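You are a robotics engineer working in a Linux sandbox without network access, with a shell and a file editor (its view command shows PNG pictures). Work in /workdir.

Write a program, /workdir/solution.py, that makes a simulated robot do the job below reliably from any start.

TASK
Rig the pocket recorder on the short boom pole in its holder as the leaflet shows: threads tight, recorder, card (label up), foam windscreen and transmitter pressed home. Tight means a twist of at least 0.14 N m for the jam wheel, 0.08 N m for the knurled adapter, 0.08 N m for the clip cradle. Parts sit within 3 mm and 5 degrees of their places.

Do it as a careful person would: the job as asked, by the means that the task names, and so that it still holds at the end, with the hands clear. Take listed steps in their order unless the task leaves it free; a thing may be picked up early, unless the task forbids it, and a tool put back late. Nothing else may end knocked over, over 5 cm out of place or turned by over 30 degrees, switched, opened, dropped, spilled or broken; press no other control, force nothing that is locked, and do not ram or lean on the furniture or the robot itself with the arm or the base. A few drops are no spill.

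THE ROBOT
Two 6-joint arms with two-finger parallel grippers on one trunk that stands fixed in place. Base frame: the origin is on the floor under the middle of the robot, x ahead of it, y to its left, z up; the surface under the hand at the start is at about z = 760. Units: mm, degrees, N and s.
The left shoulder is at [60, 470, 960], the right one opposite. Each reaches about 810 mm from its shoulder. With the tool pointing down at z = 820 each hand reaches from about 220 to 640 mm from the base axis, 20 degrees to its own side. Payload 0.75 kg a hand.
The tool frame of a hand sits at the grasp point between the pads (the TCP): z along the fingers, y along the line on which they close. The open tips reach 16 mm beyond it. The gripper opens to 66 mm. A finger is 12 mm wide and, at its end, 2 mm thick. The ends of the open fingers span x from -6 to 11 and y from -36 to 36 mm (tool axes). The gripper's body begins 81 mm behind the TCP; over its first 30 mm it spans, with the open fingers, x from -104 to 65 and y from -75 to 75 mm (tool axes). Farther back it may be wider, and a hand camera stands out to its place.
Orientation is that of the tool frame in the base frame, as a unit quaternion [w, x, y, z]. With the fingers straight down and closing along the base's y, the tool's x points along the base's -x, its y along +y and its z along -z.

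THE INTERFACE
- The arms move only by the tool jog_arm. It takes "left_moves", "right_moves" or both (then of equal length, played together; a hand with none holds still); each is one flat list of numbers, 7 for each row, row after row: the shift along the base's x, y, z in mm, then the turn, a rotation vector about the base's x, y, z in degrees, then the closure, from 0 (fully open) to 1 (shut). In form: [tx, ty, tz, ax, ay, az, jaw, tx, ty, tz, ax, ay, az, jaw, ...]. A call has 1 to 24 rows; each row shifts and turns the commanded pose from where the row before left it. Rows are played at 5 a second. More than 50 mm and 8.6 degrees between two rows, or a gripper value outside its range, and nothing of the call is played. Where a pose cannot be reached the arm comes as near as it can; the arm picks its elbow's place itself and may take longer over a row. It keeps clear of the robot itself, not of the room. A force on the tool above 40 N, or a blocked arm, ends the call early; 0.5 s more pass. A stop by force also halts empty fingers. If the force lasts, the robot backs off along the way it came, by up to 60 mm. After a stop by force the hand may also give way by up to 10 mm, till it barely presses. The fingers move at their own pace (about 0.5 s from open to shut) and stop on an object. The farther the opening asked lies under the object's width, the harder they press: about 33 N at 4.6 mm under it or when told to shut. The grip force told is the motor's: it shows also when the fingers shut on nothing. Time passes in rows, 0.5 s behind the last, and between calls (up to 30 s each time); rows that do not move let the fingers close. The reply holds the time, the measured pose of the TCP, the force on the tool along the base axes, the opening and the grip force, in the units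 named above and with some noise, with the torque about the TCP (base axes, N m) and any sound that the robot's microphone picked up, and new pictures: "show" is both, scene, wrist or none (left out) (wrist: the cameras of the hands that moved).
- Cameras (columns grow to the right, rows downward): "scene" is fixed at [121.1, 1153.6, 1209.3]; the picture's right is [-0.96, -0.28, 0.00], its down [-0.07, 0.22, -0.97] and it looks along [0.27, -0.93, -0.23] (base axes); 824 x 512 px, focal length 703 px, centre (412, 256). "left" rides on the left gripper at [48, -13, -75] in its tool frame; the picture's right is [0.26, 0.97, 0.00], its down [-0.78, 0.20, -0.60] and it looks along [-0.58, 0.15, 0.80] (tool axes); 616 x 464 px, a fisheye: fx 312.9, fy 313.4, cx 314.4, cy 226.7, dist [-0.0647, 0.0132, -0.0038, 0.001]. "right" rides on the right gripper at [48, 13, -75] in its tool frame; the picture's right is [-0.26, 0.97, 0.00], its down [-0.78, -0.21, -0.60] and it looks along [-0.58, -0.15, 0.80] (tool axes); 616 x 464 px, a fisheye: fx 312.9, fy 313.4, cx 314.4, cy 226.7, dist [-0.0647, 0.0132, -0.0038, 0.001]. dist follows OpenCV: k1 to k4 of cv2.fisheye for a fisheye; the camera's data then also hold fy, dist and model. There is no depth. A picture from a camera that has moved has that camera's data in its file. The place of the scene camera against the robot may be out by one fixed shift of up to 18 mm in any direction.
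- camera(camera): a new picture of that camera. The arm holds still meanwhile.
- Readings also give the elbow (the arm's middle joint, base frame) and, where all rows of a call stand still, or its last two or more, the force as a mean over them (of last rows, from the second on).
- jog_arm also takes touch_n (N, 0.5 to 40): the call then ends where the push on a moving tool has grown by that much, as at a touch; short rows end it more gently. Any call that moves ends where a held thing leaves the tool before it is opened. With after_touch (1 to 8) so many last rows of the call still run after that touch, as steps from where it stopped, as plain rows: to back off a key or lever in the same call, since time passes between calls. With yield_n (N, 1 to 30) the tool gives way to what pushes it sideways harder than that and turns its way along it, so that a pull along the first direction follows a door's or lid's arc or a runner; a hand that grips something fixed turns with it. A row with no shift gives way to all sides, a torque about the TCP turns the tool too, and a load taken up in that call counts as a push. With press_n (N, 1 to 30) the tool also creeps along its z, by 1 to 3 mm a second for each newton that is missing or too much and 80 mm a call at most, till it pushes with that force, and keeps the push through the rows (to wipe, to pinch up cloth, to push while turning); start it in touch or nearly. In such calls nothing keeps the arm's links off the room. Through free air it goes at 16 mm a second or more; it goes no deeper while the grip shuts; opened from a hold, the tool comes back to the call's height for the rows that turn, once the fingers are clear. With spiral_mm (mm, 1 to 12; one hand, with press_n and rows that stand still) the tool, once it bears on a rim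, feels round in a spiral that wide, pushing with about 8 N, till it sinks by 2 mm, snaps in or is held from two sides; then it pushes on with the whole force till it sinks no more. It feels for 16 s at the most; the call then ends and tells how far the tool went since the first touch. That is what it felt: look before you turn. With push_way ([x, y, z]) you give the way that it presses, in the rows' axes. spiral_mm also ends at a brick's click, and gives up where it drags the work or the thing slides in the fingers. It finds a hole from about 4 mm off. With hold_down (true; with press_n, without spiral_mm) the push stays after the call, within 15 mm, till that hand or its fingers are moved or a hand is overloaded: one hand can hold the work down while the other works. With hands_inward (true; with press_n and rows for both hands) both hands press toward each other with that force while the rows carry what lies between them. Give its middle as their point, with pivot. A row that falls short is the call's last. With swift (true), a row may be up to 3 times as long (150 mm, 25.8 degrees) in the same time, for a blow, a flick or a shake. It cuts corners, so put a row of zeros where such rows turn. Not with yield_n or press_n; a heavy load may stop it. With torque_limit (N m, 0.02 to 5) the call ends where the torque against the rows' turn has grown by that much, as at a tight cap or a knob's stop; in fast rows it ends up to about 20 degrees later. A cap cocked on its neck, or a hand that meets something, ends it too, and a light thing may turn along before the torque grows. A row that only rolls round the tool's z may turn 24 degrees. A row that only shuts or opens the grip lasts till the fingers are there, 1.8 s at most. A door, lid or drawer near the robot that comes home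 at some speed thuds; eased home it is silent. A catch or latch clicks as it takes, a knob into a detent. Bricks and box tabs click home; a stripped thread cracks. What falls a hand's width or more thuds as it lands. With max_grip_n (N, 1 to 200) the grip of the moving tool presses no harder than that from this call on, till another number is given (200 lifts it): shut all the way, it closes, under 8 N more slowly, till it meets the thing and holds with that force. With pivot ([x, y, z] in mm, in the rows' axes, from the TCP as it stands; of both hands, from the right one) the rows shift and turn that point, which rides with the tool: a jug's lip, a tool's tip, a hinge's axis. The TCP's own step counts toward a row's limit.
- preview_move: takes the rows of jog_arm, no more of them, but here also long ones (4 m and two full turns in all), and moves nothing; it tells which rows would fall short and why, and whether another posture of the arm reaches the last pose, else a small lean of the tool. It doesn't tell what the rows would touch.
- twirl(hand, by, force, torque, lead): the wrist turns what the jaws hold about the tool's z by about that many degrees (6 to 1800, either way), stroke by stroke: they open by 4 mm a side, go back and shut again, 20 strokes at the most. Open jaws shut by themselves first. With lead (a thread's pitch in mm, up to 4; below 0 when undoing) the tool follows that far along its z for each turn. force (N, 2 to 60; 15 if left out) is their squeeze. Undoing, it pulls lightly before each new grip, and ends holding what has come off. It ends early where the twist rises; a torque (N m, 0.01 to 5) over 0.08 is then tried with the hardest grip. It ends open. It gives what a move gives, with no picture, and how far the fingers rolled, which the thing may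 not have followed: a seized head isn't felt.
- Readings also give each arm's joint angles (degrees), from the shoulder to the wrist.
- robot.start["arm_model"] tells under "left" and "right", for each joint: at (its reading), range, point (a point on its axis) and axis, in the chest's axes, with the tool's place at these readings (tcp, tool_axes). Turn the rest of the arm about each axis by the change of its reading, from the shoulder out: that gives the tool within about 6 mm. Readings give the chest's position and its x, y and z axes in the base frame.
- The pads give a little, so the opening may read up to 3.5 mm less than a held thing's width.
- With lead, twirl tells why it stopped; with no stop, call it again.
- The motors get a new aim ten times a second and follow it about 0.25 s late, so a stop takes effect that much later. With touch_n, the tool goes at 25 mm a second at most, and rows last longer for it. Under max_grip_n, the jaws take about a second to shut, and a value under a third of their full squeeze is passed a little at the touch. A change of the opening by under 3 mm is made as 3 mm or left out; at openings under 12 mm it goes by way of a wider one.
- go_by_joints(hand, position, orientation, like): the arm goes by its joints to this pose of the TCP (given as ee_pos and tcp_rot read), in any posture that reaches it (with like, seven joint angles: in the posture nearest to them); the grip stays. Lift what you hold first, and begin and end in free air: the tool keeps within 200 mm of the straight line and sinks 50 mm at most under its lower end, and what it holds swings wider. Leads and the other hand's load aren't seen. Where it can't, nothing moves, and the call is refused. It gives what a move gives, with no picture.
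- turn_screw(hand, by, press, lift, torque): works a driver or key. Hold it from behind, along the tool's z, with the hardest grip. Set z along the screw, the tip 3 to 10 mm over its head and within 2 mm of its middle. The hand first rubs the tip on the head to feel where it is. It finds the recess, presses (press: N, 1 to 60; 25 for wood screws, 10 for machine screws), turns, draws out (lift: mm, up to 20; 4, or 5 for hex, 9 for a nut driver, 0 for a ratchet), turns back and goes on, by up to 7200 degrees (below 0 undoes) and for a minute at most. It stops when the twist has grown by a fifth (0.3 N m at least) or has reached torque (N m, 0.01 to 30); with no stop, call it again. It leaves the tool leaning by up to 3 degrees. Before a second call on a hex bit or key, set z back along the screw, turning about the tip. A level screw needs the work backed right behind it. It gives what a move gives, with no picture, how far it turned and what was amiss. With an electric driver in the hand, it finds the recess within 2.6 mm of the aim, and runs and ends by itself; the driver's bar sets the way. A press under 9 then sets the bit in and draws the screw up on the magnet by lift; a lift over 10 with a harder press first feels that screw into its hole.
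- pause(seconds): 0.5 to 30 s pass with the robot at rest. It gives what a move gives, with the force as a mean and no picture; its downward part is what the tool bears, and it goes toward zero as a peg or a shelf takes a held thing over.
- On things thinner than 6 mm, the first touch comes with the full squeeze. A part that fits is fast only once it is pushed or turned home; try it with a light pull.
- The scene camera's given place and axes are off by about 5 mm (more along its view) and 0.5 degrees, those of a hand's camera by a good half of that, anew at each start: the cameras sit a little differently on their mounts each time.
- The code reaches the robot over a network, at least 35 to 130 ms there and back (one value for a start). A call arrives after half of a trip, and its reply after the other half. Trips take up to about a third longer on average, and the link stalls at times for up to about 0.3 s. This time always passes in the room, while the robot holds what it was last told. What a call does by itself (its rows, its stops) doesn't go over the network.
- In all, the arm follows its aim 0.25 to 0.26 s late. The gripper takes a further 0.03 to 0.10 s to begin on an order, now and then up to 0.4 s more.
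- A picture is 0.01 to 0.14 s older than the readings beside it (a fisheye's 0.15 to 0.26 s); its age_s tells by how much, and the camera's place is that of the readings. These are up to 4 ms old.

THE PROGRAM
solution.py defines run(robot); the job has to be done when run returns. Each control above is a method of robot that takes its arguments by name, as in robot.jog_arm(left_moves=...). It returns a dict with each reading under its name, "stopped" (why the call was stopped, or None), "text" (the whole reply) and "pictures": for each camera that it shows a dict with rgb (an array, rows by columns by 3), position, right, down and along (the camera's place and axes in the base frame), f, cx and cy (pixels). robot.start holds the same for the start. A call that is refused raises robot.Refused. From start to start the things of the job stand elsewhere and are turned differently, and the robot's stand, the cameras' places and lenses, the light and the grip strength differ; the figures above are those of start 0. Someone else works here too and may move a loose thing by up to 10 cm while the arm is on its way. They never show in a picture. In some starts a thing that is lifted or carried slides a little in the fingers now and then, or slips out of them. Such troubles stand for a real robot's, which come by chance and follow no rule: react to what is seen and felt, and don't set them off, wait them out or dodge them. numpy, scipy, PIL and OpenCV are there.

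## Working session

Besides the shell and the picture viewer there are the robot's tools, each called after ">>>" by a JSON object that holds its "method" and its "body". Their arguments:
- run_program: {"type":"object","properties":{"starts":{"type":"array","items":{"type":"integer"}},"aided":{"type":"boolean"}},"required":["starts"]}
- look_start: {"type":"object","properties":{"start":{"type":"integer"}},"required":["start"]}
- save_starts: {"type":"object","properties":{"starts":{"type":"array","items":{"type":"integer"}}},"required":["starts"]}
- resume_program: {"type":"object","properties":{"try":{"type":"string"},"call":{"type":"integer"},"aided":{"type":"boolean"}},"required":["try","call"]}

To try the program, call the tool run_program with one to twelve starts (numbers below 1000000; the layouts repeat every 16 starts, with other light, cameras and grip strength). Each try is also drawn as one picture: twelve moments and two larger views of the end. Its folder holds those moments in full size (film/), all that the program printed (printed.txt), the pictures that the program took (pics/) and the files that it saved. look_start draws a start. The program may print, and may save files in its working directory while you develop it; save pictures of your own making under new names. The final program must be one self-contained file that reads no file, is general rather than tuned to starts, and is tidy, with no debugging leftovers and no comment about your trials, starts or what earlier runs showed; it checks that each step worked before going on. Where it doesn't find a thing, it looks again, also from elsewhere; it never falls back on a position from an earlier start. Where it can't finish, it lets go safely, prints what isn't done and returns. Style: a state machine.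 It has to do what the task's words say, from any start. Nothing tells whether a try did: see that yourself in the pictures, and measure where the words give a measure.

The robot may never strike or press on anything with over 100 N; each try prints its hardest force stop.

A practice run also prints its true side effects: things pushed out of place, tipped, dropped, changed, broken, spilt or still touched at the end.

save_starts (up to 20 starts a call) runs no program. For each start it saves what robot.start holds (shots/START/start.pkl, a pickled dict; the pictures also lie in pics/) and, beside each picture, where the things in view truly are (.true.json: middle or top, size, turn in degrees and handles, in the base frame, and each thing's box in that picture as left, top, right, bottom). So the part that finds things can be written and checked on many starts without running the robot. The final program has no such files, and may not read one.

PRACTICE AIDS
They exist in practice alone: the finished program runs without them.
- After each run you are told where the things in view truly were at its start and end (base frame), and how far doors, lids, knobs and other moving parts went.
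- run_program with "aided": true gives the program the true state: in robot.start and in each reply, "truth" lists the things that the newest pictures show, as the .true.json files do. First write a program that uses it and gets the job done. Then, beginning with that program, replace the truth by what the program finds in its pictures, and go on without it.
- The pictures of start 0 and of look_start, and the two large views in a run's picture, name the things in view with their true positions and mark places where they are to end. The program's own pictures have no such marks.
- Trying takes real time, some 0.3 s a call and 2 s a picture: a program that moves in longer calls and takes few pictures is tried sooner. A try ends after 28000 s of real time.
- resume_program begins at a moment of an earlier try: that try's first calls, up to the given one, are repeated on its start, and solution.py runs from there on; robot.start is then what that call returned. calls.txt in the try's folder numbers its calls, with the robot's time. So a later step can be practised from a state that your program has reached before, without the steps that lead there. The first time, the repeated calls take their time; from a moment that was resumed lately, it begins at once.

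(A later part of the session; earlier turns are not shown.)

```bash
cd /workdir/dev; python final.py; cp ../solution.py final_066.py; wc -l ../solution.py; grep -n -i -E "note\(|\bsh\(|\brel\(|CALLS|TW\b|truth|pickle|open\(|traceback|enter_state|start [0-9]|trial" ../solution.py | head -20; head -60 ../solution.py
```

```text
undefined set()
2840 lines; longest 125 ; over 125: 0
2839 ../solution.py
2185:CRADLE_YAW, TRIAL_TURN, FIRST_TURN, STROKE_STEP = 180.0, 4.0, 60.0, 7.5
2297:                trial = TRIAL_TURN if name == "cradle" and attempt < 7 else FIRST_TURN
2298:                wind(0.0, trial, offset)
2300:                    hand.push(at(thread.entry, trial, offset), hand.seat[:3, 3], -EZ, 4.0)
2301:                    wind(trial, FIRST_TURN, offset)
"""Rig the pocket recorder on the short boom pole.

All planning is done in the frame of the work board (origin in the middle of its top, x away from the robot, z up).
The board's printed grid tells where a hand camera truly is; parts are found by fitting their outlines.
Units are mm, degrees, N and s.
"""
import math

import cv2
import numpy as np
from scipy.spatial import ConvexHull, cKDTree
from scipy.spatial.transform import Rotation

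# ----------------------------------------------------------------------------------------------------------------------
# Geometry
# ----------------------------------------------------------------------------------------------------------------------
EX, EY, EZ = np.eye(3)


class Trouble(Exception):
    """A step did not work; it may be tried again."""


class Lost(Trouble):
    """A thing has left the fingers, or is not where it was put or taken to be."""


class Slid(Trouble):
    """A part sits so badly in the fingers that it has to be set down and taken anew."""


def norm(v):
    return np.linalg.norm(v, axis=-1)


def unit(v):
    v = np.asarray(v, float)
    return v / (norm(v)[..., None] + 1e-12)


def wrap(degrees):
    return (np.asarray(degrees) + 180.0) % 360.0 - 180.0


def turn(vector):
    """Rotation matrix of a rotation vector in degrees."""
    return cv2.Rodrigues(np.radians(np.asarray(vector, float)))[0]


def turn_of(matrix):
    """Rotation vector in degrees of a rotation matrix."""
    return np.degrees(Rotation.from_matrix(matrix).as_rotvec())


def about(axis, degrees):
    """Rotation matrices about coordinate axis 0, 1 or 2, for one angle or an array of angles."""
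    angle = np.radians(np.asarray(degrees, float))
    i, j = (axis + 1) % 3, (axis + 2) % 3
    out = np.zeros(angle.shape + (3, 3))
    out[..., axis, axis] = 1.0
```

>>> {"method": "run_program", "body": {"starts": [224,225,226,227,228,229,230,231,232,233,234,235]}}

```text
start 224: the program ran to its end; ended at 1697 s after 1106 calls; force stops 0; side effects: none; picture: runs/067_start224/film.png
truly, at the start (base frame, mm): jam wheel middle [437.0, -171.0, 776.0], turned -14.0 degrees; knurled adapter middle [365.0, 81.0, 780.0], turned -100.0 degrees; clip cradle middle [408.0, 174.0, 790.0], turned -81.0 degrees; pocket recorder middle [422.0, -29.0, 786.0], turned -19.0 degrees; recorder card middle [388.0, -380.0, 789.0], turned -90.0 degrees; foam windscreen middle [538.0, -400.0, 792.0], turned -90.0 degrees; plug-in transmitter middle [375.0, -260.0, 779.0], turned -90.0 degrees; short boom pole middle [538.0, 58.0, 821.0], turned -180.0 degrees; work board middle [463.0, -100.0, 773.0], turned -90.0 degrees; leaflet middle [723.0, 184.0, 893.0], turned -88.0 degrees; fur windscreen middle [670.0, -180.0, 812.0], turned 12.0 degrees
truly, at the end (base frame, mm): jam wheel middle [540.0, -100.0, 861.0], turned 53.0 degrees; knurled adapter middle [540.0, -100.0, 878.0], turned -176.0 degrees; clip cradle middle [540.0, -98.0, 902.0], turned -180.0 degrees; pocket recorder middle [540.0, -109.0, 918.0], turned -180.0 degrees; recorder card middle [521.0, -132.0, 919.0], turned 91.0 degrees; foam windscreen middle [540.0, -189.0, 918.0], turned -180.0 degrees; plug-in transmitter middle [539.0, -40.0, 922.0], turned -180.0 degrees; rail clamp middle [670.0, -630.0, 798.0], slid to -0.0 (shut -35.0, open 135.0)
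truly, parts that move: rail clamp slides from -35 (shut) to 135 (open) mm: -0 at the start, -0 to -0 on the way, -0 at the end; cable tie strap turns from 0 (shut) to 80 (open) degrees: -0 at the start, -0 to -0 on the way, -0 at the end; lock wheel turns from 0 (shut) to 180 (open) degrees: 0 at the start, 0 to 0 on the way, 0 at the end; card flap turns from 0 (shut) to 140 (open) degrees: 0.9 at the start, 0.9 to 0.9 on the way, 0.9 at the end; red wing screw turns from 0 (shut) to 120 (open) degrees: 0 at the start, 0 to 0 on the way, 0 at the end; desk stand clutch turns from 0 (shut) to 120 (open) degrees: 0 at the start, 0 to 0 on the way, 0 at the end; play key slides from 0 (shut) to 1 (open) mm: -0 at the start, -0 to -0 on the way, -0 at the end; stop key slides from 0 (shut) to 1 (open) mm: -0 at the start, -0 to -0 on the way, -0 at the end
The recorder is rigged.

start 225: the program ran to its end; ended at 867 s after 534 calls; force stops 5, the hardest at 46 N; side effects: none; picture: runs/067_start225/film.png
truly, at the start (base frame, mm): jam wheel middle [395.0, -178.0, 776.0], turned 3.0 degrees; knurled adapter middle [371.0, 249.0, 780.0], turned 47.0 degrees; clip cradle middle [382.0, 147.0, 791.0], turned 16.0 degrees; pocket recorder middle [455.0, -500.0, 786.0], turned 75.0 degrees; recorder card middle [338.0, -380.0, 789.0], turned -90.0 degrees; foam windscreen middle [488.0, -400.0, 792.0], turned -90.0 degrees; plug-in transmitter middle [325.0, -260.0, 779.0], turned -90.0 degrees; short boom pole middle [488.0, 58.0, 821.0], turned -180.0 degrees; work board middle [413.0, -100.0, 773.0], turned -90.0 degrees; fur windscreen middle [633.0, -142.0, 812.0], turned 12.0 degrees; leaflet middle [687.0, 222.0, 893.0], turned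 -88.0 degrees
truly, at the end (base frame, mm): jam wheel middle [489.0, -100.0, 861.0], turned 15.0 degrees; knurled adapter middle [403.0, -421.0, 780.0], turned -4.0 degrees; clip cradle middle [382.0, 147.0, 791.0], turned 16.0 degrees; pocket recorder middle [465.0, -511.0, 783.0], turned 80.0 degrees; recorder card middle [339.0, -380.0, 789.0], turned -90.0 degrees; foam windscreen middle [489.0, -400.0, 792.0], turned -90.0 degrees; plug-in transmitter middle [325.0, -260.0, 779.0], turned -90.0 degrees; rail clamp middle [620.0, -630.0, 798.0], slid to -0.0 (shut -35.0, open 135.0); red wing screw middle [620.0, -687.0, 796.0], turned to 0.0 degrees (shut 0.0, open 120.0); clapperboard middle [666.0, 608.0, 770.0], turned -81.0 degrees
truly, parts that move: rail clamp slides from -35 (shut) to 135 (open) mm: -0 at the start, -0 to -0 on the way, -0 at the end; big lock collar turns from 0 (shut) to 120 (open) degrees: 0 at the start, 0 to 0 on the way, 0 at the end; cable tie strap turns from 0 (shut) to 80 (open) degrees: -0 at the start, -0 to -0 on the way, -0 at the end; card flap turns from 0 (shut) to 140 (open) degrees: 0.9 at the start, 0.9 to 0.9 on the way, 0.9 at the end; lock wheel turns from 0 (shut) to 180 (open) degrees: 0 at the start, 0 to 0 on the way, 0 at the end; small lock collar turns from 0 (shut) to 120 (open) degrees: 0 at the start, 0 to 0 on the way, 0 at the end; red wing screw turns from 0 (shut) to 120 (open) degrees: 0 at the start, 0 to 0 on the way, 0 at the end; stop key slides from 0 (shut) to 1 (open) mm: -0 at the start, -0 to -0 on the way, -0 at the end
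start the adapter: the adapter has slid in the fingers
start the adapter: the adapter is no longer where it was
start the adapter: the adapter is no longer where it was
start the adapter: the adapter is no longer where it was
start the adapter: the adapter is no longer where it was
start the adapter: the adapter is no longer where it was
start the adapter: the fingers did not get round the adapter
start the adapter: the adapter is no longer where it was
start the adapter: the adapter is no longer where it was
start the adapter: the fingers did not get round the adapter
Not done: start the adapter, tighten the adapter, start the cradle, tighten the cradle, check the cradle's line, set in the recorder, press the recorder home, set in the card, press the card home, set on the foam, press the foam home, set in the transmitter, press the transmitter home, leave the rig tight

start 226: the program ran to its end; ended at 1848 s after 1216 calls; force stops 0; side effects: none; picture: runs/067_start226/film.png
truly, at the start (base frame, mm): jam wheel middle [328.0, 138.0, 776.0], turned -132.0 degrees; knurled adapter middle [340.0, -85.0, 780.0], turned -173.0 degrees; clip cradle middle [346.0, 280.0, 790.0], turned -90.0 degrees; pocket recorder middle [471.0, -148.0, 786.0], turned 24.0 degrees; recorder card middle [338.0, -280.0, 789.0], turned -90.0 degrees; foam windscreen middle [488.0, -300.0, 792.0], turned -90.0 degrees; plug-in transmitter middle [325.0, -160.0, 779.0], turned -90.0 degrees; short boom pole middle [488.0, 157.0, 821.0], turned 180.0 degrees; work board middle [413.0, 0.0, 773.0], turned -90.0 degrees; fur windscreen middle [633.0, -55.0, 812.0], turned 13.0 degrees; leaflet middle [680.0, 311.0, 893.0], turned -87.0 degrees
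truly, at the end (base frame, mm): jam wheel middle [489.0, 0.0, 861.0], turned -145.0 degrees; knurled adapter middle [489.0, 0.0, 878.0], turned 60.0 degrees; clip cradle middle [489.0, 3.0, 902.0], turned -179.0 degrees; pocket recorder middle [489.0, -8.0, 918.0], turned -179.0 degrees; recorder card middle [470.0, -32.0, 919.0], turned 92.0 degrees; foam windscreen middle [491.0, -88.0, 918.0], turned -179.0 degrees; plug-in transmitter middle [488.0, 60.0, 922.0], turned -179.0 degrees; rail clamp middle [620.0, -530.0, 798.0], slid to -0.0 (shut -35.0, open 135.0); desk stand clutch middle [660.0, -760.0, 886.0], turned to 0.0 degrees (shut 0.0, open 120.0); desk stand column middle [660.0, -760.0, 868.0], slid to -0.0 (shut 0.0, open 65.0)
truly, parts that move: rail clamp slides from -35 (shut) to 135 (open) mm: -0 at the start, -0 to -0 on the way, -0 at the end; desk stand clutch turns from 0 (shut) to 120 (open) degrees: 0 at the start, 0 to 0 on the way, 0 at the end; desk stand column slides from 0 (shut) to 65 (open) mm: -0 at the start, -0 to -0 on the way, -0 at the end; lock wheel turns from 0 (shut) to 180 (open) degrees: 0 at the start, 0 to 0 on the way, 0 at the end; level rocker turns from 0 (shut) to 8 (open) degrees: -0 at the start, -0 to -0 on the way, -0 at the end; card flap turns from 0 (shut) to 140 (open) degrees: 0.9 at the start, 0.9 to 0.9 on the way, 0.9 at the end; cable tie strap turns from 0 (shut) to 80 (open) degrees: -0 at the start, -0 to -0 on the way, -0 at the end; red wing screw turns from 0 (shut) to 120 (open) degrees: 0 at the start, 0 to 0 on the way, 0 at the end
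set in the recorder: the recorder slipped out of the fingers
The recorder is rigged.

start 227: the program ran to its end; ended at 1498 s after 939 calls; force stops 0; side effects: none; picture: runs/067_start227/film.png
truly, at the start (base frame, mm): jam wheel middle [368.0, -124.0, 776.0], turned 106.0 degrees; knurled adapter middle [397.0, -190.0, 780.0], turned 5.0 degrees; clip cradle middle [360.0, 206.0, 791.0], turned -140.0 degrees; pocket recorder middle [391.0, -541.0, 786.0], turned 76.0 degrees; recorder card middle [338.0, -430.0, 789.0], turned -90.0 degrees; foam windscreen middle [488.0, -450.0, 792.0], turned -90.0 degrees; plug-in transmitter middle [325.0, -310.0, 779.0], turned -90.0 degrees; short boom pole middle [488.0, 7.0, 821.0], turned 180.0 degrees; work board middle [413.0, -150.0, 773.0], turned -90.0 degrees; leaflet middle [698.0, 169.0, 893.0], turned -86.0 degrees; fur windscreen middle [657.0, -197.0, 812.0], turned 14.0 degrees; rail clamp middle [620.0, -680.0, 798.0], slid to -0.0 (shut -35.0, open 135.0)
truly, at the end (base frame, mm): jam wheel middle [489.0, -150.0, 861.0], turned -126.0 degrees; knurled adapter middle [489.0, -150.0, 878.0], turned 155.0 degrees; clip cradle middle [489.0, -147.0, 902.0], turned -180.0 degrees; pocket recorder middle [489.0, -158.0, 918.0], turned -180.0 degrees; recorder card middle [471.0, -182.0, 919.0], turned 90.0 degrees; foam windscreen middle [490.0, -239.0, 918.0], turned -180.0 degrees; plug-in transmitter middle [489.0, -90.0, 922.0], turned 180.0 degrees; rail clamp middle [620.0, -680.0, 798.0], slid to -0.0 (shut -35.0, open 135.0)
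truly, parts that move: rail clamp slides from -35 (shut) to 135 (open) mm: -0 at the start, -0 to -0 on the way, -0 at the end; red wing screw turns from 0 (shut) to 120 (open) degrees: 0 at the start, 0 to 0 on the way, 0 at the end; clapper stick turns from 0 (shut) to 45 (open) degrees: 0 at the start, 0 to 0 on the way, 0 at the end; lock wheel turns from 0 (shut) to 180 (open) degrees: 0 at the start, 0 to 0 on the way, 0 at the end; desk stand clutch turns from 0 (shut) to 120 (open) degrees: 0 at the start, 0 to 0 on the way, 0 at the end; record key slides from 0 (shut) to 1 (open) mm: -0 at the start, -0 to -0 on the way, -0 at the end; play key slides from 0 (shut) to 1 (open) mm: -0 at the start, -0 to -0 on the way, -0 at the end; stop key slides from 0 (shut) to 1 (open) mm: -0 at the start, -0 to -0 on the way, -0 at the end
start the adapter: the adapter is no longer where it was
The recorder is rigged.

start 228: the program ran to its end; ended at 1470 s after 995 calls; force stops 0; side effects: none; picture: runs/067_start228/film.png
truly, at the start (base frame, mm): jam wheel middle [335.0, 183.0, 776.0], turned -141.0 degrees; knurled adapter middle [260.0, 136.0, 780.0], turned 18.0 degrees; clip cradle middle [276.0, 324.0, 791.0], turned -11.0 degrees; pocket recorder middle [414.0, -220.0, 786.0], turned 142.0 degrees; recorder card middle [288.0, -330.0, 789.0], turned -90.0 degrees; foam windscreen middle [438.0, -350.0, 792.0], turned -90.0 degrees; plug-in transmitter middle [275.0, -210.0, 779.0], turned -90.0 degrees; work board middle [363.0, -50.0, 773.0], turned -90.0 degrees; short boom pole middle [438.0, 107.0, 821.0], turned 180.0 degrees; fur windscreen middle [570.0, -73.0, 812.0], turned 12.0 degrees; level rocker middle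 [645.0, -106.0, 837.0], turned to -0.0 degrees (shut 0.0, open 8.0); card flap middle [672.0, -116.0, 836.0], turned to 0.9 degrees (shut 0.0, open 140.0); record key middle [667.0, -128.0, 821.0], slid to -0.0 (shut 0.0, open 1.0); audio recorder middle [659.0, -105.0, 801.0], turned 12.0 degrees; play key middle [667.0, -128.0, 801.0], slid to -0.0 (shut 0.0, open 1.0); stop key middle [666.0, -129.0, 781.0], slid to -0.0 (shut 0.0, open 1.0)
truly, at the end (base frame, mm): jam wheel middle [440.0, -49.0, 861.0], turned -81.0 degrees; knurled adapter middle [440.0, -49.0, 878.0], turned -131.0 degrees; clip cradle middle [440.0, -47.0, 902.0], turned 179.0 degrees; pocket recorder middle [439.0, -58.0, 918.0], turned 179.0 degrees; recorder card middle [421.0, -81.0, 919.0], turned 89.0 degrees; foam windscreen middle [438.0, -138.0, 918.0], turned 179.0 degrees; plug-in transmitter middle [441.0, 10.0, 922.0], turned 179.0 degrees; rail clamp middle [570.0, -580.0, 798.0], slid to -0.0 (shut -35.0, open 135.0); desk stand clutch middle [610.0, -810.0, 886.0], turned to 0.0 degrees (shut 0.0, open 120.0); desk stand column middle [610.0, -810.0, 868.0], slid to -0.0 (shut 0.0, open 65.0); clapperboard middle [603.0, 677.0, 770.0], turned -81.0 degrees; leaflet middle [624.0, 291.0, 893.0], turned -88.0 degrees
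truly, parts that move: level rocker turns from 0 (shut) to 8 (open) degrees: -0 at the start, -0 to -0 on the way, -0 at the end; card flap turns from 0 (shut) to 140 (open) degrees: 0.9 at the start, 0.9 to 0.9 on the way, 0.9 at the end; record key slides from 0 (shut) to 1 (open) mm: -0 at the start, -0 to -0 on the way, -0 at the end; play key slides from 0 (shut) to 1 (open) mm: -0 at the start, -0 to -0 on the way, -0 at the end; stop key slides from 0 (shut) to 1 (open) mm: -0 at the start, -0 to -0 on the way, -0 at the end; desk stand column slides from 0 (shut) to 65 (open) mm: -0 at the start, -0 to -0 on the way, -0 at the end; clapper stick turns from 0 (shut) to 45 (open) degrees: 0 at the start, 0 to 0 on the way, 0 at the end; big lock collar turns from 0 (shut) to 120 (open) degrees: 0 at the start, 0 to 0 on the way, 0 at the end
The recorder is rigged.

start 229: the program ran to its end; ended at 2216 s after 1468 calls; force stops 0; side effects: none; picture: runs/067_start229/film.png
truly, at the start (base frame, mm): jam wheel middle [310.0, 80.0, 776.0], turned -45.0 degrees; knurled adapter middle [401.0, 350.0, 780.0], turned 24.0 degrees; clip cradle middle [345.0, 280.0, 790.0], turned -90.0 degrees; pocket recorder middle [344.0, -36.0, 786.0], turned -72.0 degrees; recorder card middle [338.0, -280.0, 789.0], turned -90.0 degrees; foam windscreen middle [488.0, -300.0, 792.0], turned -90.0 degrees; plug-in transmitter middle [325.0, -160.0, 779.0], turned -90.0 degrees; short boom pole middle [488.0, 158.0, 821.0], turned -180.0 degrees; work board middle [413.0, 0.0, 773.0], turned -90.0 degrees; fur windscreen middle [615.0, -88.0, 812.0], turned 10.0 degrees; leaflet middle [680.0, 275.0, 893.0], turned -90.0 degrees
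truly, at the end (base frame, mm): jam wheel middle [490.0, 0.0, 861.0], turned 1.0 degrees; knurled adapter middle [490.0, 0.0, 878.0], turned 74.0 degrees; clip cradle middle [490.0, 3.0, 902.0], turned 180.0 degrees; pocket recorder middle [490.0, -8.0, 918.0], turned 179.0 degrees; recorder card middle [472.0, -32.0, 919.0], turned 89.0 degrees; foam windscreen middle [489.0, -89.0, 918.0], turned 179.0 degrees; plug-in transmitter middle [491.0, 60.0, 922.0], turned 179.0 degrees; rail clamp middle [620.0, -530.0, 798.0], slid to -0.0 (shut -35.0, open 135.0); desk stand clutch middle [660.0, -760.0, 886.0], turned to 0.0 degrees (shut 0.0, open 120.0); desk stand column middle [660.0, -760.0, 868.0], slid to -0.0 (shut 0.0, open 65.0)
truly, parts that move: rail clamp slides from -35 (shut) to 135 (open) mm: -0 at the start, -0 to -0 on the way, -0 at the end; desk stand clutch turns from 0 (shut) to 120 (open) degrees: 0 at the start, 0 to 0 on the way, 0 at the end; desk stand column slides from 0 (shut) to 65 (open) mm: -0 at the start, -0 to -0 on the way, -0 at the end; clapper stick turns from 0 (shut) to 45 (open) degrees: 0 at the start, 0 to 0 on the way, 0 at the end; cable tie strap turns from 0 (shut) to 80 (open) degrees: -0 at the start, -0 to -0 on the way, -0 at the end; small lock collar turns from 0 (shut) to 120 (open) degrees: 0 at the start, 0 to 0 on the way, 0 at the end; big lock collar turns from 0 (shut) to 120 (open) degrees: 0 at the start, 0 to 0 on the way, 0 at the end; lock wheel turns from 0 (shut) to 180 (open) degrees: 0 at the start, 0 to 0 on the way, 0 at the end
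press the card home: the card is not home
The recorder is rigged.

start 230: the program ran to its end; ended at 1539 s after 964 calls; force stops 0; side effects: none; picture: runs/067_start230/film.png
truly, at the start (base frame, mm): jam wheel middle [323.0, -220.0, 776.0], turned -96.0 degrees; knurled adapter middle [352.0, 64.0, 780.0], turned 8.0 degrees; clip cradle middle [359.0, 142.0, 790.0], turned -86.0 degrees; pocket recorder middle [469.0, -306.0, 786.0], turned 23.0 degrees; recorder card middle [338.0, -430.0, 789.0], turned -90.0 degrees; foam windscreen middle [488.0, -450.0, 792.0], turned -90.0 degrees; plug-in transmitter middle [325.0, -310.0, 779.0], turned -90.0 degrees; short boom pole middle [488.0, 8.0, 821.0], turned -180.0 degrees; work board middle [413.0, -150.0, 773.0], turned -90.0 degrees; fur windscreen middle [625.0, -177.0, 812.0], turned 11.0 degrees; leaflet middle [684.0, 187.0, 893.0], turned -89.0 degrees
truly, at the end (base frame, mm): jam wheel middle [489.0, -150.0, 861.0], turned -116.0 degrees; knurled adapter middle [489.0, -150.0, 878.0], turned -178.0 degrees; clip cradle middle [489.0, -147.0, 902.0], turned -180.0 degrees; pocket recorder middle [489.0, -158.0, 918.0], turned -180.0 degrees; recorder card middle [471.0, -182.0, 919.0], turned 90.0 degrees; foam windscreen middle [490.0, -239.0, 918.0], turned -180.0 degrees; plug-in transmitter middle [489.0, -90.0, 922.0], turned 180.0 degrees; rail clamp middle [620.0, -680.0, 798.0], slid to -0.0 (shut -35.0, open 135.0); clapperboard middle [668.0, 573.0, 770.0], turned -82.0 degrees
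truly, parts that move: rail clamp slides from -35 (shut) to 135 (open) mm: -0 at the start, -0 to -0 on the way, -0 at the end; cable tie strap turns from 0 (shut) to 80 (open) degrees: -0 at the start, -0 to -0 on the way, -0 at the end; small lock collar turns from 0 (shut) to 120 (open) degrees: 0 at the start, 0 to 0 on the way, 0 at the end; big lock collar turns from 0 (shut) to 120 (open) degrees: 0 at the start, 0 to 0 on the way, 0 at the end; lock wheel turns from 0 (shut) to 180 (open) degrees: 0 at the start, 0 to 0 on the way, 0 at the end; level rocker turns from 0 (shut) to 8 (open) degrees: -0 at the start, -0 to -0 on the way, -0 at the end; red wing screw turns from 0 (shut) to 120 (open) degrees: 0 at the start, 0 to 0 on the way, 0 at the end; desk stand clutch turns from 0 (shut) to 120 (open) degrees: 0 at the start, 0 to 0 on the way, 0 at the end
start the cradle: the cradle slipped out of the fingers
The recorder is rigged.

start 231: the program ran to its end; ended at 1915 s after 1238 calls; force stops 0; side effects: none; picture: runs/067_start231/film.png
truly, at the start (base frame, mm): jam wheel middle [325.0, 307.0, 776.0], turned -74.0 degrees; knurled adapter middle [328.0, 252.0, 780.0], turned -84.0 degrees; clip cradle middle [361.0, 25.0, 791.0], turned 137.0 degrees; pocket recorder middle [416.0, -212.0, 786.0], turned -152.0 degrees; recorder card middle [338.0, -330.0, 789.0], turned -90.0 degrees; foam windscreen middle [488.0, -350.0, 792.0], turned -90.0 degrees; plug-in transmitter middle [325.0, -210.0, 779.0], turned -90.0 degrees; short boom pole middle [488.0, 107.0, 821.0], turned 180.0 degrees; work board middle [413.0, -50.0, 773.0], turned -90.0 degrees; fur windscreen middle [617.0, -95.0, 812.0], turned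 10.0 degrees; level rocker middle [690.0, -130.0, 837.0], turned to -0.0 degrees (shut 0.0, open 8.0); leaflet middle [680.0, 268.0, 893.0], turned -90.0 degrees; card flap middle [718.0, -140.0, 836.0], turned to 0.9 degrees (shut 0.0, open 140.0); audio recorder middle [705.0, -129.0, 801.0], turned 10.0 degrees; record key middle [713.0, -152.0, 821.0], slid to -0.0 (shut 0.0, open 1.0)
truly, at the end (base frame, mm): jam wheel middle [488.0, -51.0, 861.0], turned -162.0 degrees; knurled adapter middle [488.0, -51.0, 878.0], turned 36.0 degrees; clip cradle middle [488.0, -48.0, 902.0], turned 180.0 degrees; pocket recorder middle [488.0, -59.0, 918.0], turned 180.0 degrees; recorder card middle [470.0, -83.0, 919.0], turned 90.0 degrees; foam windscreen middle [487.0, -140.0, 918.0], turned 180.0 degrees; plug-in transmitter middle [488.0, 9.0, 922.0], turned 179.0 degrees; rail clamp middle [620.0, -580.0, 798.0], slid to -0.0 (shut -35.0, open 135.0); desk stand clutch middle [660.0, -810.0, 886.0], turned to 0.0 degrees (shut 0.0, open 120.0); desk stand column middle [660.0, -810.0, 868.0], slid to -0.0 (shut 0.0, open 65.0)
truly, parts that move: level rocker turns from 0 (shut) to 8 (open) degrees: -0 at the start, -0 to -0 on the way, -0 at the end; card flap turns from 0 (shut) to 140 (open) degrees: 0.9 at the start, 0.9 to 0.9 on the way, 0.9 at the end; record key slides from 0 (shut) to 1 (open) mm: -0 at the start, -0 to -0 on the way, -0 at the end; big lock collar turns from 0 (shut) to 120 (open) degrees: 0 at the start, 0 to 0 on the way, 0 at the end; small lock collar turns from 0 (shut) to 120 (open) degrees: 0 at the start, 0 to 0 on the way, 0 at the end; cable tie strap turns from 0 (shut) to 80 (open) degrees: -0 at the start, -0 to -0 on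 the way, -0 at the end; rail clamp slides from -35 (shut) to 135 (open) mm: -0 at the start, -0 to -0 on the way, -0 at the end; desk stand clutch turns from 0 (shut) to 120 (open) degrees: 0 at the start, 0 to 0 on the way, 0 at the end
set in the transmitter: the transmitter did not go into its place
The recorder is rigged.

start 232: the program ran to its end; ended at 1875 s after 1143 calls; force stops 0; side effects: none; picture: runs/067_start232/film.png
truly, at the start (base frame, mm): jam wheel middle [312.0, 169.0, 776.0], turned -129.0 degrees; knurled adapter middle [401.0, 98.0, 780.0], turned -113.0 degrees; clip cradle middle [356.0, 304.0, 791.0], turned -153.0 degrees; pocket recorder middle [449.0, -101.0, 786.0], turned -105.0 degrees; recorder card middle [338.0, -180.0, 789.0], turned -90.0 degrees; foam windscreen middle [488.0, -200.0, 792.0], turned -90.0 degrees; plug-in transmitter middle [325.0, -60.0, 779.0], turned -90.0 degrees; work board middle [413.0, 100.0, 773.0], turned -90.0 degrees; short boom pole middle [488.0, 258.0, 821.0], turned -180.0 degrees; fur windscreen middle [652.0, 58.0, 812.0], turned 14.0 degrees
truly, at the end (base frame, mm): jam wheel middle [489.0, 99.0, 861.0], turned 116.0 degrees; clip cradle middle [489.0, 102.0, 902.0], turned -180.0 degrees; pocket recorder middle [489.0, 91.0, 918.0], turned -180.0 degrees; recorder card middle [471.0, 67.0, 919.0], turned 90.0 degrees; foam windscreen middle [490.0, 10.0, 918.0], turned -180.0 degrees; plug-in transmitter middle [489.0, 159.0, 922.0], turned -180.0 degrees; desk stand clutch middle [660.0, -660.0, 886.0], turned to 0.0 degrees (shut 0.0, open 120.0); rail clamp middle [620.0, -430.0, 798.0], slid to -0.0 (shut -35.0, open 135.0); short boom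 pole middle [489.0, 257.0, 821.0], turned -180.0 degrees; leaflet middle [690.0, 424.0, 893.0], turned -86.0 degrees; desk stand middle [660.0, -660.0, 816.0], turned -90.0 degrees
truly, parts that move: desk stand clutch turns from 0 (shut) to 120 (open) degrees: 0 at the start, 0 to 0 on the way, 0 at the end; desk stand column slides from 0 (shut) to 65 (open) mm: -0 at the start, -0 to -0 on the way, -0 at the end; rail clamp slides from -35 (shut) to 135 (open) mm: -0 at the start, -0 to -0 on the way, -0 at the end; cable tie strap turns from 0 (shut) to 80 (open) degrees: -0 at the start, -0 to -0 on the way, -0 at the end; lock wheel turns from 0 (shut) to 180 (open) degrees: 0 at the start, 0 to 0 on the way, 0 at the end; card flap turns from 0 (shut) to 140 (open) degrees: 0.9 at the start, 0.9 to 0.9 on the way, 0.9 at the end; red wing screw turns from 0 (shut) to 120 (open) degrees: 0 at the start, 0 to 0 on the way, 0 at the end; small lock collar turns from 0 (shut) to 120 (open) degrees: 0 at the start, 0 to 0 on the way, 0 at the end
set on the foam: the foam did not go into its place
The recorder is rigged.

start 233: the program ran to its end; ended at 1422 s after 928 calls; force stops 0; side effects: none; picture: runs/067_start233/film.png
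truly, at the start (base frame, mm): jam wheel middle [324.0, -268.0, 776.0], turned 143.0 degrees; knurled adapter middle [305.0, -195.0, 780.0], turned 99.0 degrees; clip cradle middle [312.0, 143.0, 791.0], turned -40.0 degrees; pocket recorder middle [398.0, -386.0, 786.0], turned 71.0 degrees; recorder card middle [288.0, -480.0, 789.0], turned -90.0 degrees; foam windscreen middle [438.0, -500.0, 792.0], turned -90.0 degrees; plug-in transmitter middle [275.0, -360.0, 779.0], turned -90.0 degrees; short boom pole middle [438.0, -43.0, 821.0], turned 180.0 degrees; work board middle [363.0, -200.0, 773.0], turned -90.0 degrees; fur windscreen middle [565.0, -288.0, 812.0], turned 10.0 degrees; level rocker middle [638.0, -323.0, 837.0], turned to -0.0 degrees (shut 0.0, open 8.0); leaflet middle [630.0, 75.0, 893.0], turned -90.0 degrees; card flap middle [665.0, -333.0, 836.0], turned to 0.9 degrees (shut 0.0, open 140.0); record key middle [660.0, -346.0, 821.0], slid to -0.0 (shut 0.0, open 1.0); audio recorder middle [653.0, -322.0, 801.0], turned 10.0 degrees; play key middle [659.0, -346.0, 801.0], slid to -0.0 (shut 0.0, open 1.0)
truly, at the end (base frame, mm): jam wheel middle [439.0, -200.0, 861.0], turned 92.0 degrees; knurled adapter middle [439.0, -200.0, 878.0], turned 122.0 degrees; clip cradle middle [439.0, -198.0, 902.0], turned -180.0 degrees; pocket recorder middle [439.0, -209.0, 918.0], turned -180.0 degrees; recorder card middle [421.0, -232.0, 919.0], turned 90.0 degrees; foam windscreen middle [440.0, -289.0, 918.0], turned -180.0 degrees; plug-in transmitter middle [439.0, -141.0, 922.0], turned -180.0 degrees; rail clamp middle [570.0, -730.0, 798.0], slid to -0.0 (shut -35.0, open 135.0); clapperboard middle [620.0, 461.0, 770.0], turned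 -83.0 degrees; fur windscreen middle [565.0, -288.0, 812.0], turned 10.0 degrees; level rocker middle [638.0, -323.0, 837.0], turned to -0.0 degrees (shut 0.0, open 8.0); record key middle [660.0, -346.0, 821.0], slid to -0.0 (shut 0.0, open 1.0); work board middle [363.0, -200.0, 773.0], turned -90.0 degrees
truly, parts that move: level rocker turns from 0 (shut) to 8 (open) degrees: -0 at the start, -0 to -0 on the way, -0 at the end; card flap turns from 0 (shut) to 140 (open) degrees: 0.9 at the start, 0.9 to 0.9 on the way, 0.9 at the end; record key slides from 0 (shut) to 1 (open) mm: -0 at the start, -0 to -0 on the way, -0 at the end; play key slides from 0 (shut) to 1 (open) mm: -0 at the start, -0 to -0 on the way, -0 at the end; rail clamp slides from -35 (shut) to 135 (open) mm: -0 at the start, -0 to -0 on the way, -0 at the end; big lock collar turns from 0 (shut) to 120 (open) degrees: 0 at the start, 0 to 0 on the way, 0 at the end; small lock collar turns from 0 (shut) to 120 (open) degrees: 0 at the start, 0 to 0 on the way, 0 at the end; cable tie strap turns from 0 (shut) to 80 (open) degrees: -0 at the start, -0 to -0 on the way, -0 at the end
The recorder is rigged.

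start 234: the program ran to its end; ended at 1604 s after 989 calls; force stops 0; side effects: none; picture: runs/067_start234/film.png
truly, at the start (base frame, mm): jam wheel middle [312.0, -226.0, 776.0], turned -165.0 degrees; knurled adapter middle [267.0, -158.0, 780.0], turned 52.0 degrees; clip cradle middle [338.0, 187.0, 791.0], turned 3.0 degrees; pocket recorder middle [373.0, -333.0, 786.0], turned -9.0 degrees; recorder card middle [288.0, -430.0, 789.0], turned -90.0 degrees; foam windscreen middle [438.0, -450.0, 792.0], turned -90.0 degrees; plug-in transmitter middle [275.0, -310.0, 779.0], turned -90.0 degrees; short boom pole middle [438.0, 7.0, 821.0], turned 180.0 degrees; work board middle [363.0, -150.0, 773.0], turned -90.0 degrees; leaflet middle [625.0, 139.0, 893.0], turned -89.0 degrees; fur windscreen middle [565.0, -225.0, 812.0], turned 11.0 degrees; card flap middle [666.0, -269.0, 836.0], turned to 0.9 degrees (shut 0.0, open 140.0); record key middle [661.0, -281.0, 821.0], slid to -0.0 (shut 0.0, open 1.0); play key middle [660.0, -281.0, 801.0], slid to -0.0 (shut 0.0, open 1.0); audio recorder middle [654.0, -258.0, 801.0], turned 11.0 degrees; cable tie strap middle [714.0, -123.0, 806.0], turned to -0.0 degrees (shut 0.0, open 80.0)
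truly, at the end (base frame, mm): jam wheel middle [438.0, -150.0, 861.0], turned -29.0 degrees; knurled adapter middle [438.0, -150.0, 878.0], turned 170.0 degrees; clip cradle middle [438.0, -147.0, 902.0], turned 180.0 degrees; pocket recorder middle [438.0, -158.0, 918.0], turned 179.0 degrees; recorder card middle [420.0, -182.0, 919.0], turned 89.0 degrees; foam windscreen middle [437.0, -239.0, 918.0], turned 179.0 degrees; plug-in transmitter middle [439.0, -90.0, 922.0], turned 179.0 degrees; rail clamp middle [570.0, -680.0, 798.0], slid to -0.0 (shut -35.0, open 135.0); clapperboard middle [609.0, 525.0, 770.0], turned -82.0 degrees
truly, parts that move: card flap turns from 0 (shut) to 140 (open) degrees: 0.9 at the start, 0.9 to 0.9 on the way, 0.9 at the end; record key slides from 0 (shut) to 1 (open) mm: -0 at the start, -0 to -0 on the way, -0 at the end; play key slides from 0 (shut) to 1 (open) mm: -0 at the start, -0 to -0 on the way, -0 at the end; cable tie strap turns from 0 (shut) to 80 (open) degrees: -0 at the start, -0 to -0 on the way, -0 at the end; lock wheel turns from 0 (shut) to 180 (open) degrees: 0 at the start, 0 to 0 on the way, 0 at the end; small lock collar turns from 0 (shut) to 120 (open) degrees: 0 at the start, 0 to 0 on the way, 0 at the end; big lock collar turns from 0 (shut) to 120 (open) degrees: 0 at the start, 0 to 0 on the way, 0 at the end; clapper stick turns from 0 (shut) to 45 (open) degrees: 0 at the start, 0 to 0 on the way, 0 at the end
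set in the recorder: the recorder is no longer where it was
The recorder is rigged.

start 235: the program ran to its end; ended at 1415 s after 947 calls; force stops 0; side effects: none; picture: runs/067_start235/film.png
truly, at the start (base frame, mm): jam wheel middle [293.0, -74.0, 776.0], turned -134.0 degrees; knurled adapter middle [325.0, -160.0, 780.0], turned -6.0 degrees; clip cradle middle [284.0, 64.0, 790.0], turned -56.0 degrees; pocket recorder middle [380.0, -333.0, 786.0], turned -177.0 degrees; recorder card middle [288.0, -480.0, 789.0], turned -90.0 degrees; foam windscreen middle [438.0, -500.0, 792.0], turned -90.0 degrees; plug-in transmitter middle [275.0, -360.0, 779.0], turned -90.0 degrees; short boom pole middle [438.0, -42.0, 821.0], turned -180.0 degrees; work board middle [363.0, -200.0, 773.0], turned -90.0 degrees; leaflet middle [623.0, 90.0, 893.0], turned -88.0 degrees; fur windscreen middle [572.0, -275.0, 812.0], turned 12.0 degrees; level rocker middle [646.0, -307.0, 837.0], turned to -0.0 degrees (shut 0.0, open 8.0)
truly, at the end (base frame, mm): jam wheel middle [438.0, -200.0, 861.0], turned -90.0 degrees; knurled adapter middle [438.0, -200.0, 878.0], turned 118.0 degrees; clip cradle middle [438.0, -198.0, 902.0], turned 180.0 degrees; pocket recorder middle [438.0, -209.0, 918.0], turned 179.0 degrees; recorder card middle [420.0, -232.0, 919.0], turned 89.0 degrees; foam windscreen middle [437.0, -289.0, 918.0], turned 179.0 degrees; plug-in transmitter middle [439.0, -141.0, 922.0], turned 179.0 degrees; rail clamp middle [570.0, -730.0, 798.0], slid to -0.0 (shut -35.0, open 135.0); clapperboard middle [600.0, 476.0, 770.0], turned -81.0 degrees; fur windscreen middle [572.0, -275.0, 812.0], turned 12.0 degrees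; level rocker middle [646.0, -307.0, 837.0], turned to -0.0 degrees (shut 0.0, open 8.0); work board middle [363.0, -200.0, 773.0], turned -90.0 degrees
truly, parts that move: level rocker turns from 0 (shut) to 8 (open) degrees: -0 at the start, -0 to -0 on the way, -0 at the end; clapper stick turns from 0 (shut) to 45 (open) degrees: 0 at the start, 0 to 0 on the way, 0 at the end; rail clamp slides from -35 (shut) to 135 (open) mm: -0 at the start, -0 to -0 on the way, -0 at the end; cable tie strap turns from 0 (shut) to 80 (open) degrees: -0 at the start, -0 to -0 on the way, -0 at the end; lock wheel turns from 0 (shut) to 180 (open) degrees: 0 at the start, 0 to 0 on the way, 0 at the end; desk stand clutch turns from 0 (shut) to 120 (open) degrees: 0 at the start, 0 to 0 on the way, 0 at the end; red wing screw turns from 0 (shut) to 120 (open) degrees: 0 at the start, 0 to 0 on the way, 0 at the end; play key slides from 0 (shut) to 1 (open) mm: -0 at the start, -0 to -0 on the way, -0 at the end
start the adapter: the adapter has slid in the fingers
The recorder is rigged.
```

```bash
cd /workdir/runs/067_start225; ls; ls pics | wc -l; grep -n -i -E "stopped|force on|heard" calls.txt | cut -c1-200 | head -20; head -5 calls.txt | cut -c1-200
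```

```text
calls.txt
film
film.png
pics
printed.txt
solution.py
198
1 0.1 s camera
2 0.2 s camera
3 0.2 s camera
4 2.7 s jog_arm
5 5.5 s jog_arm
```

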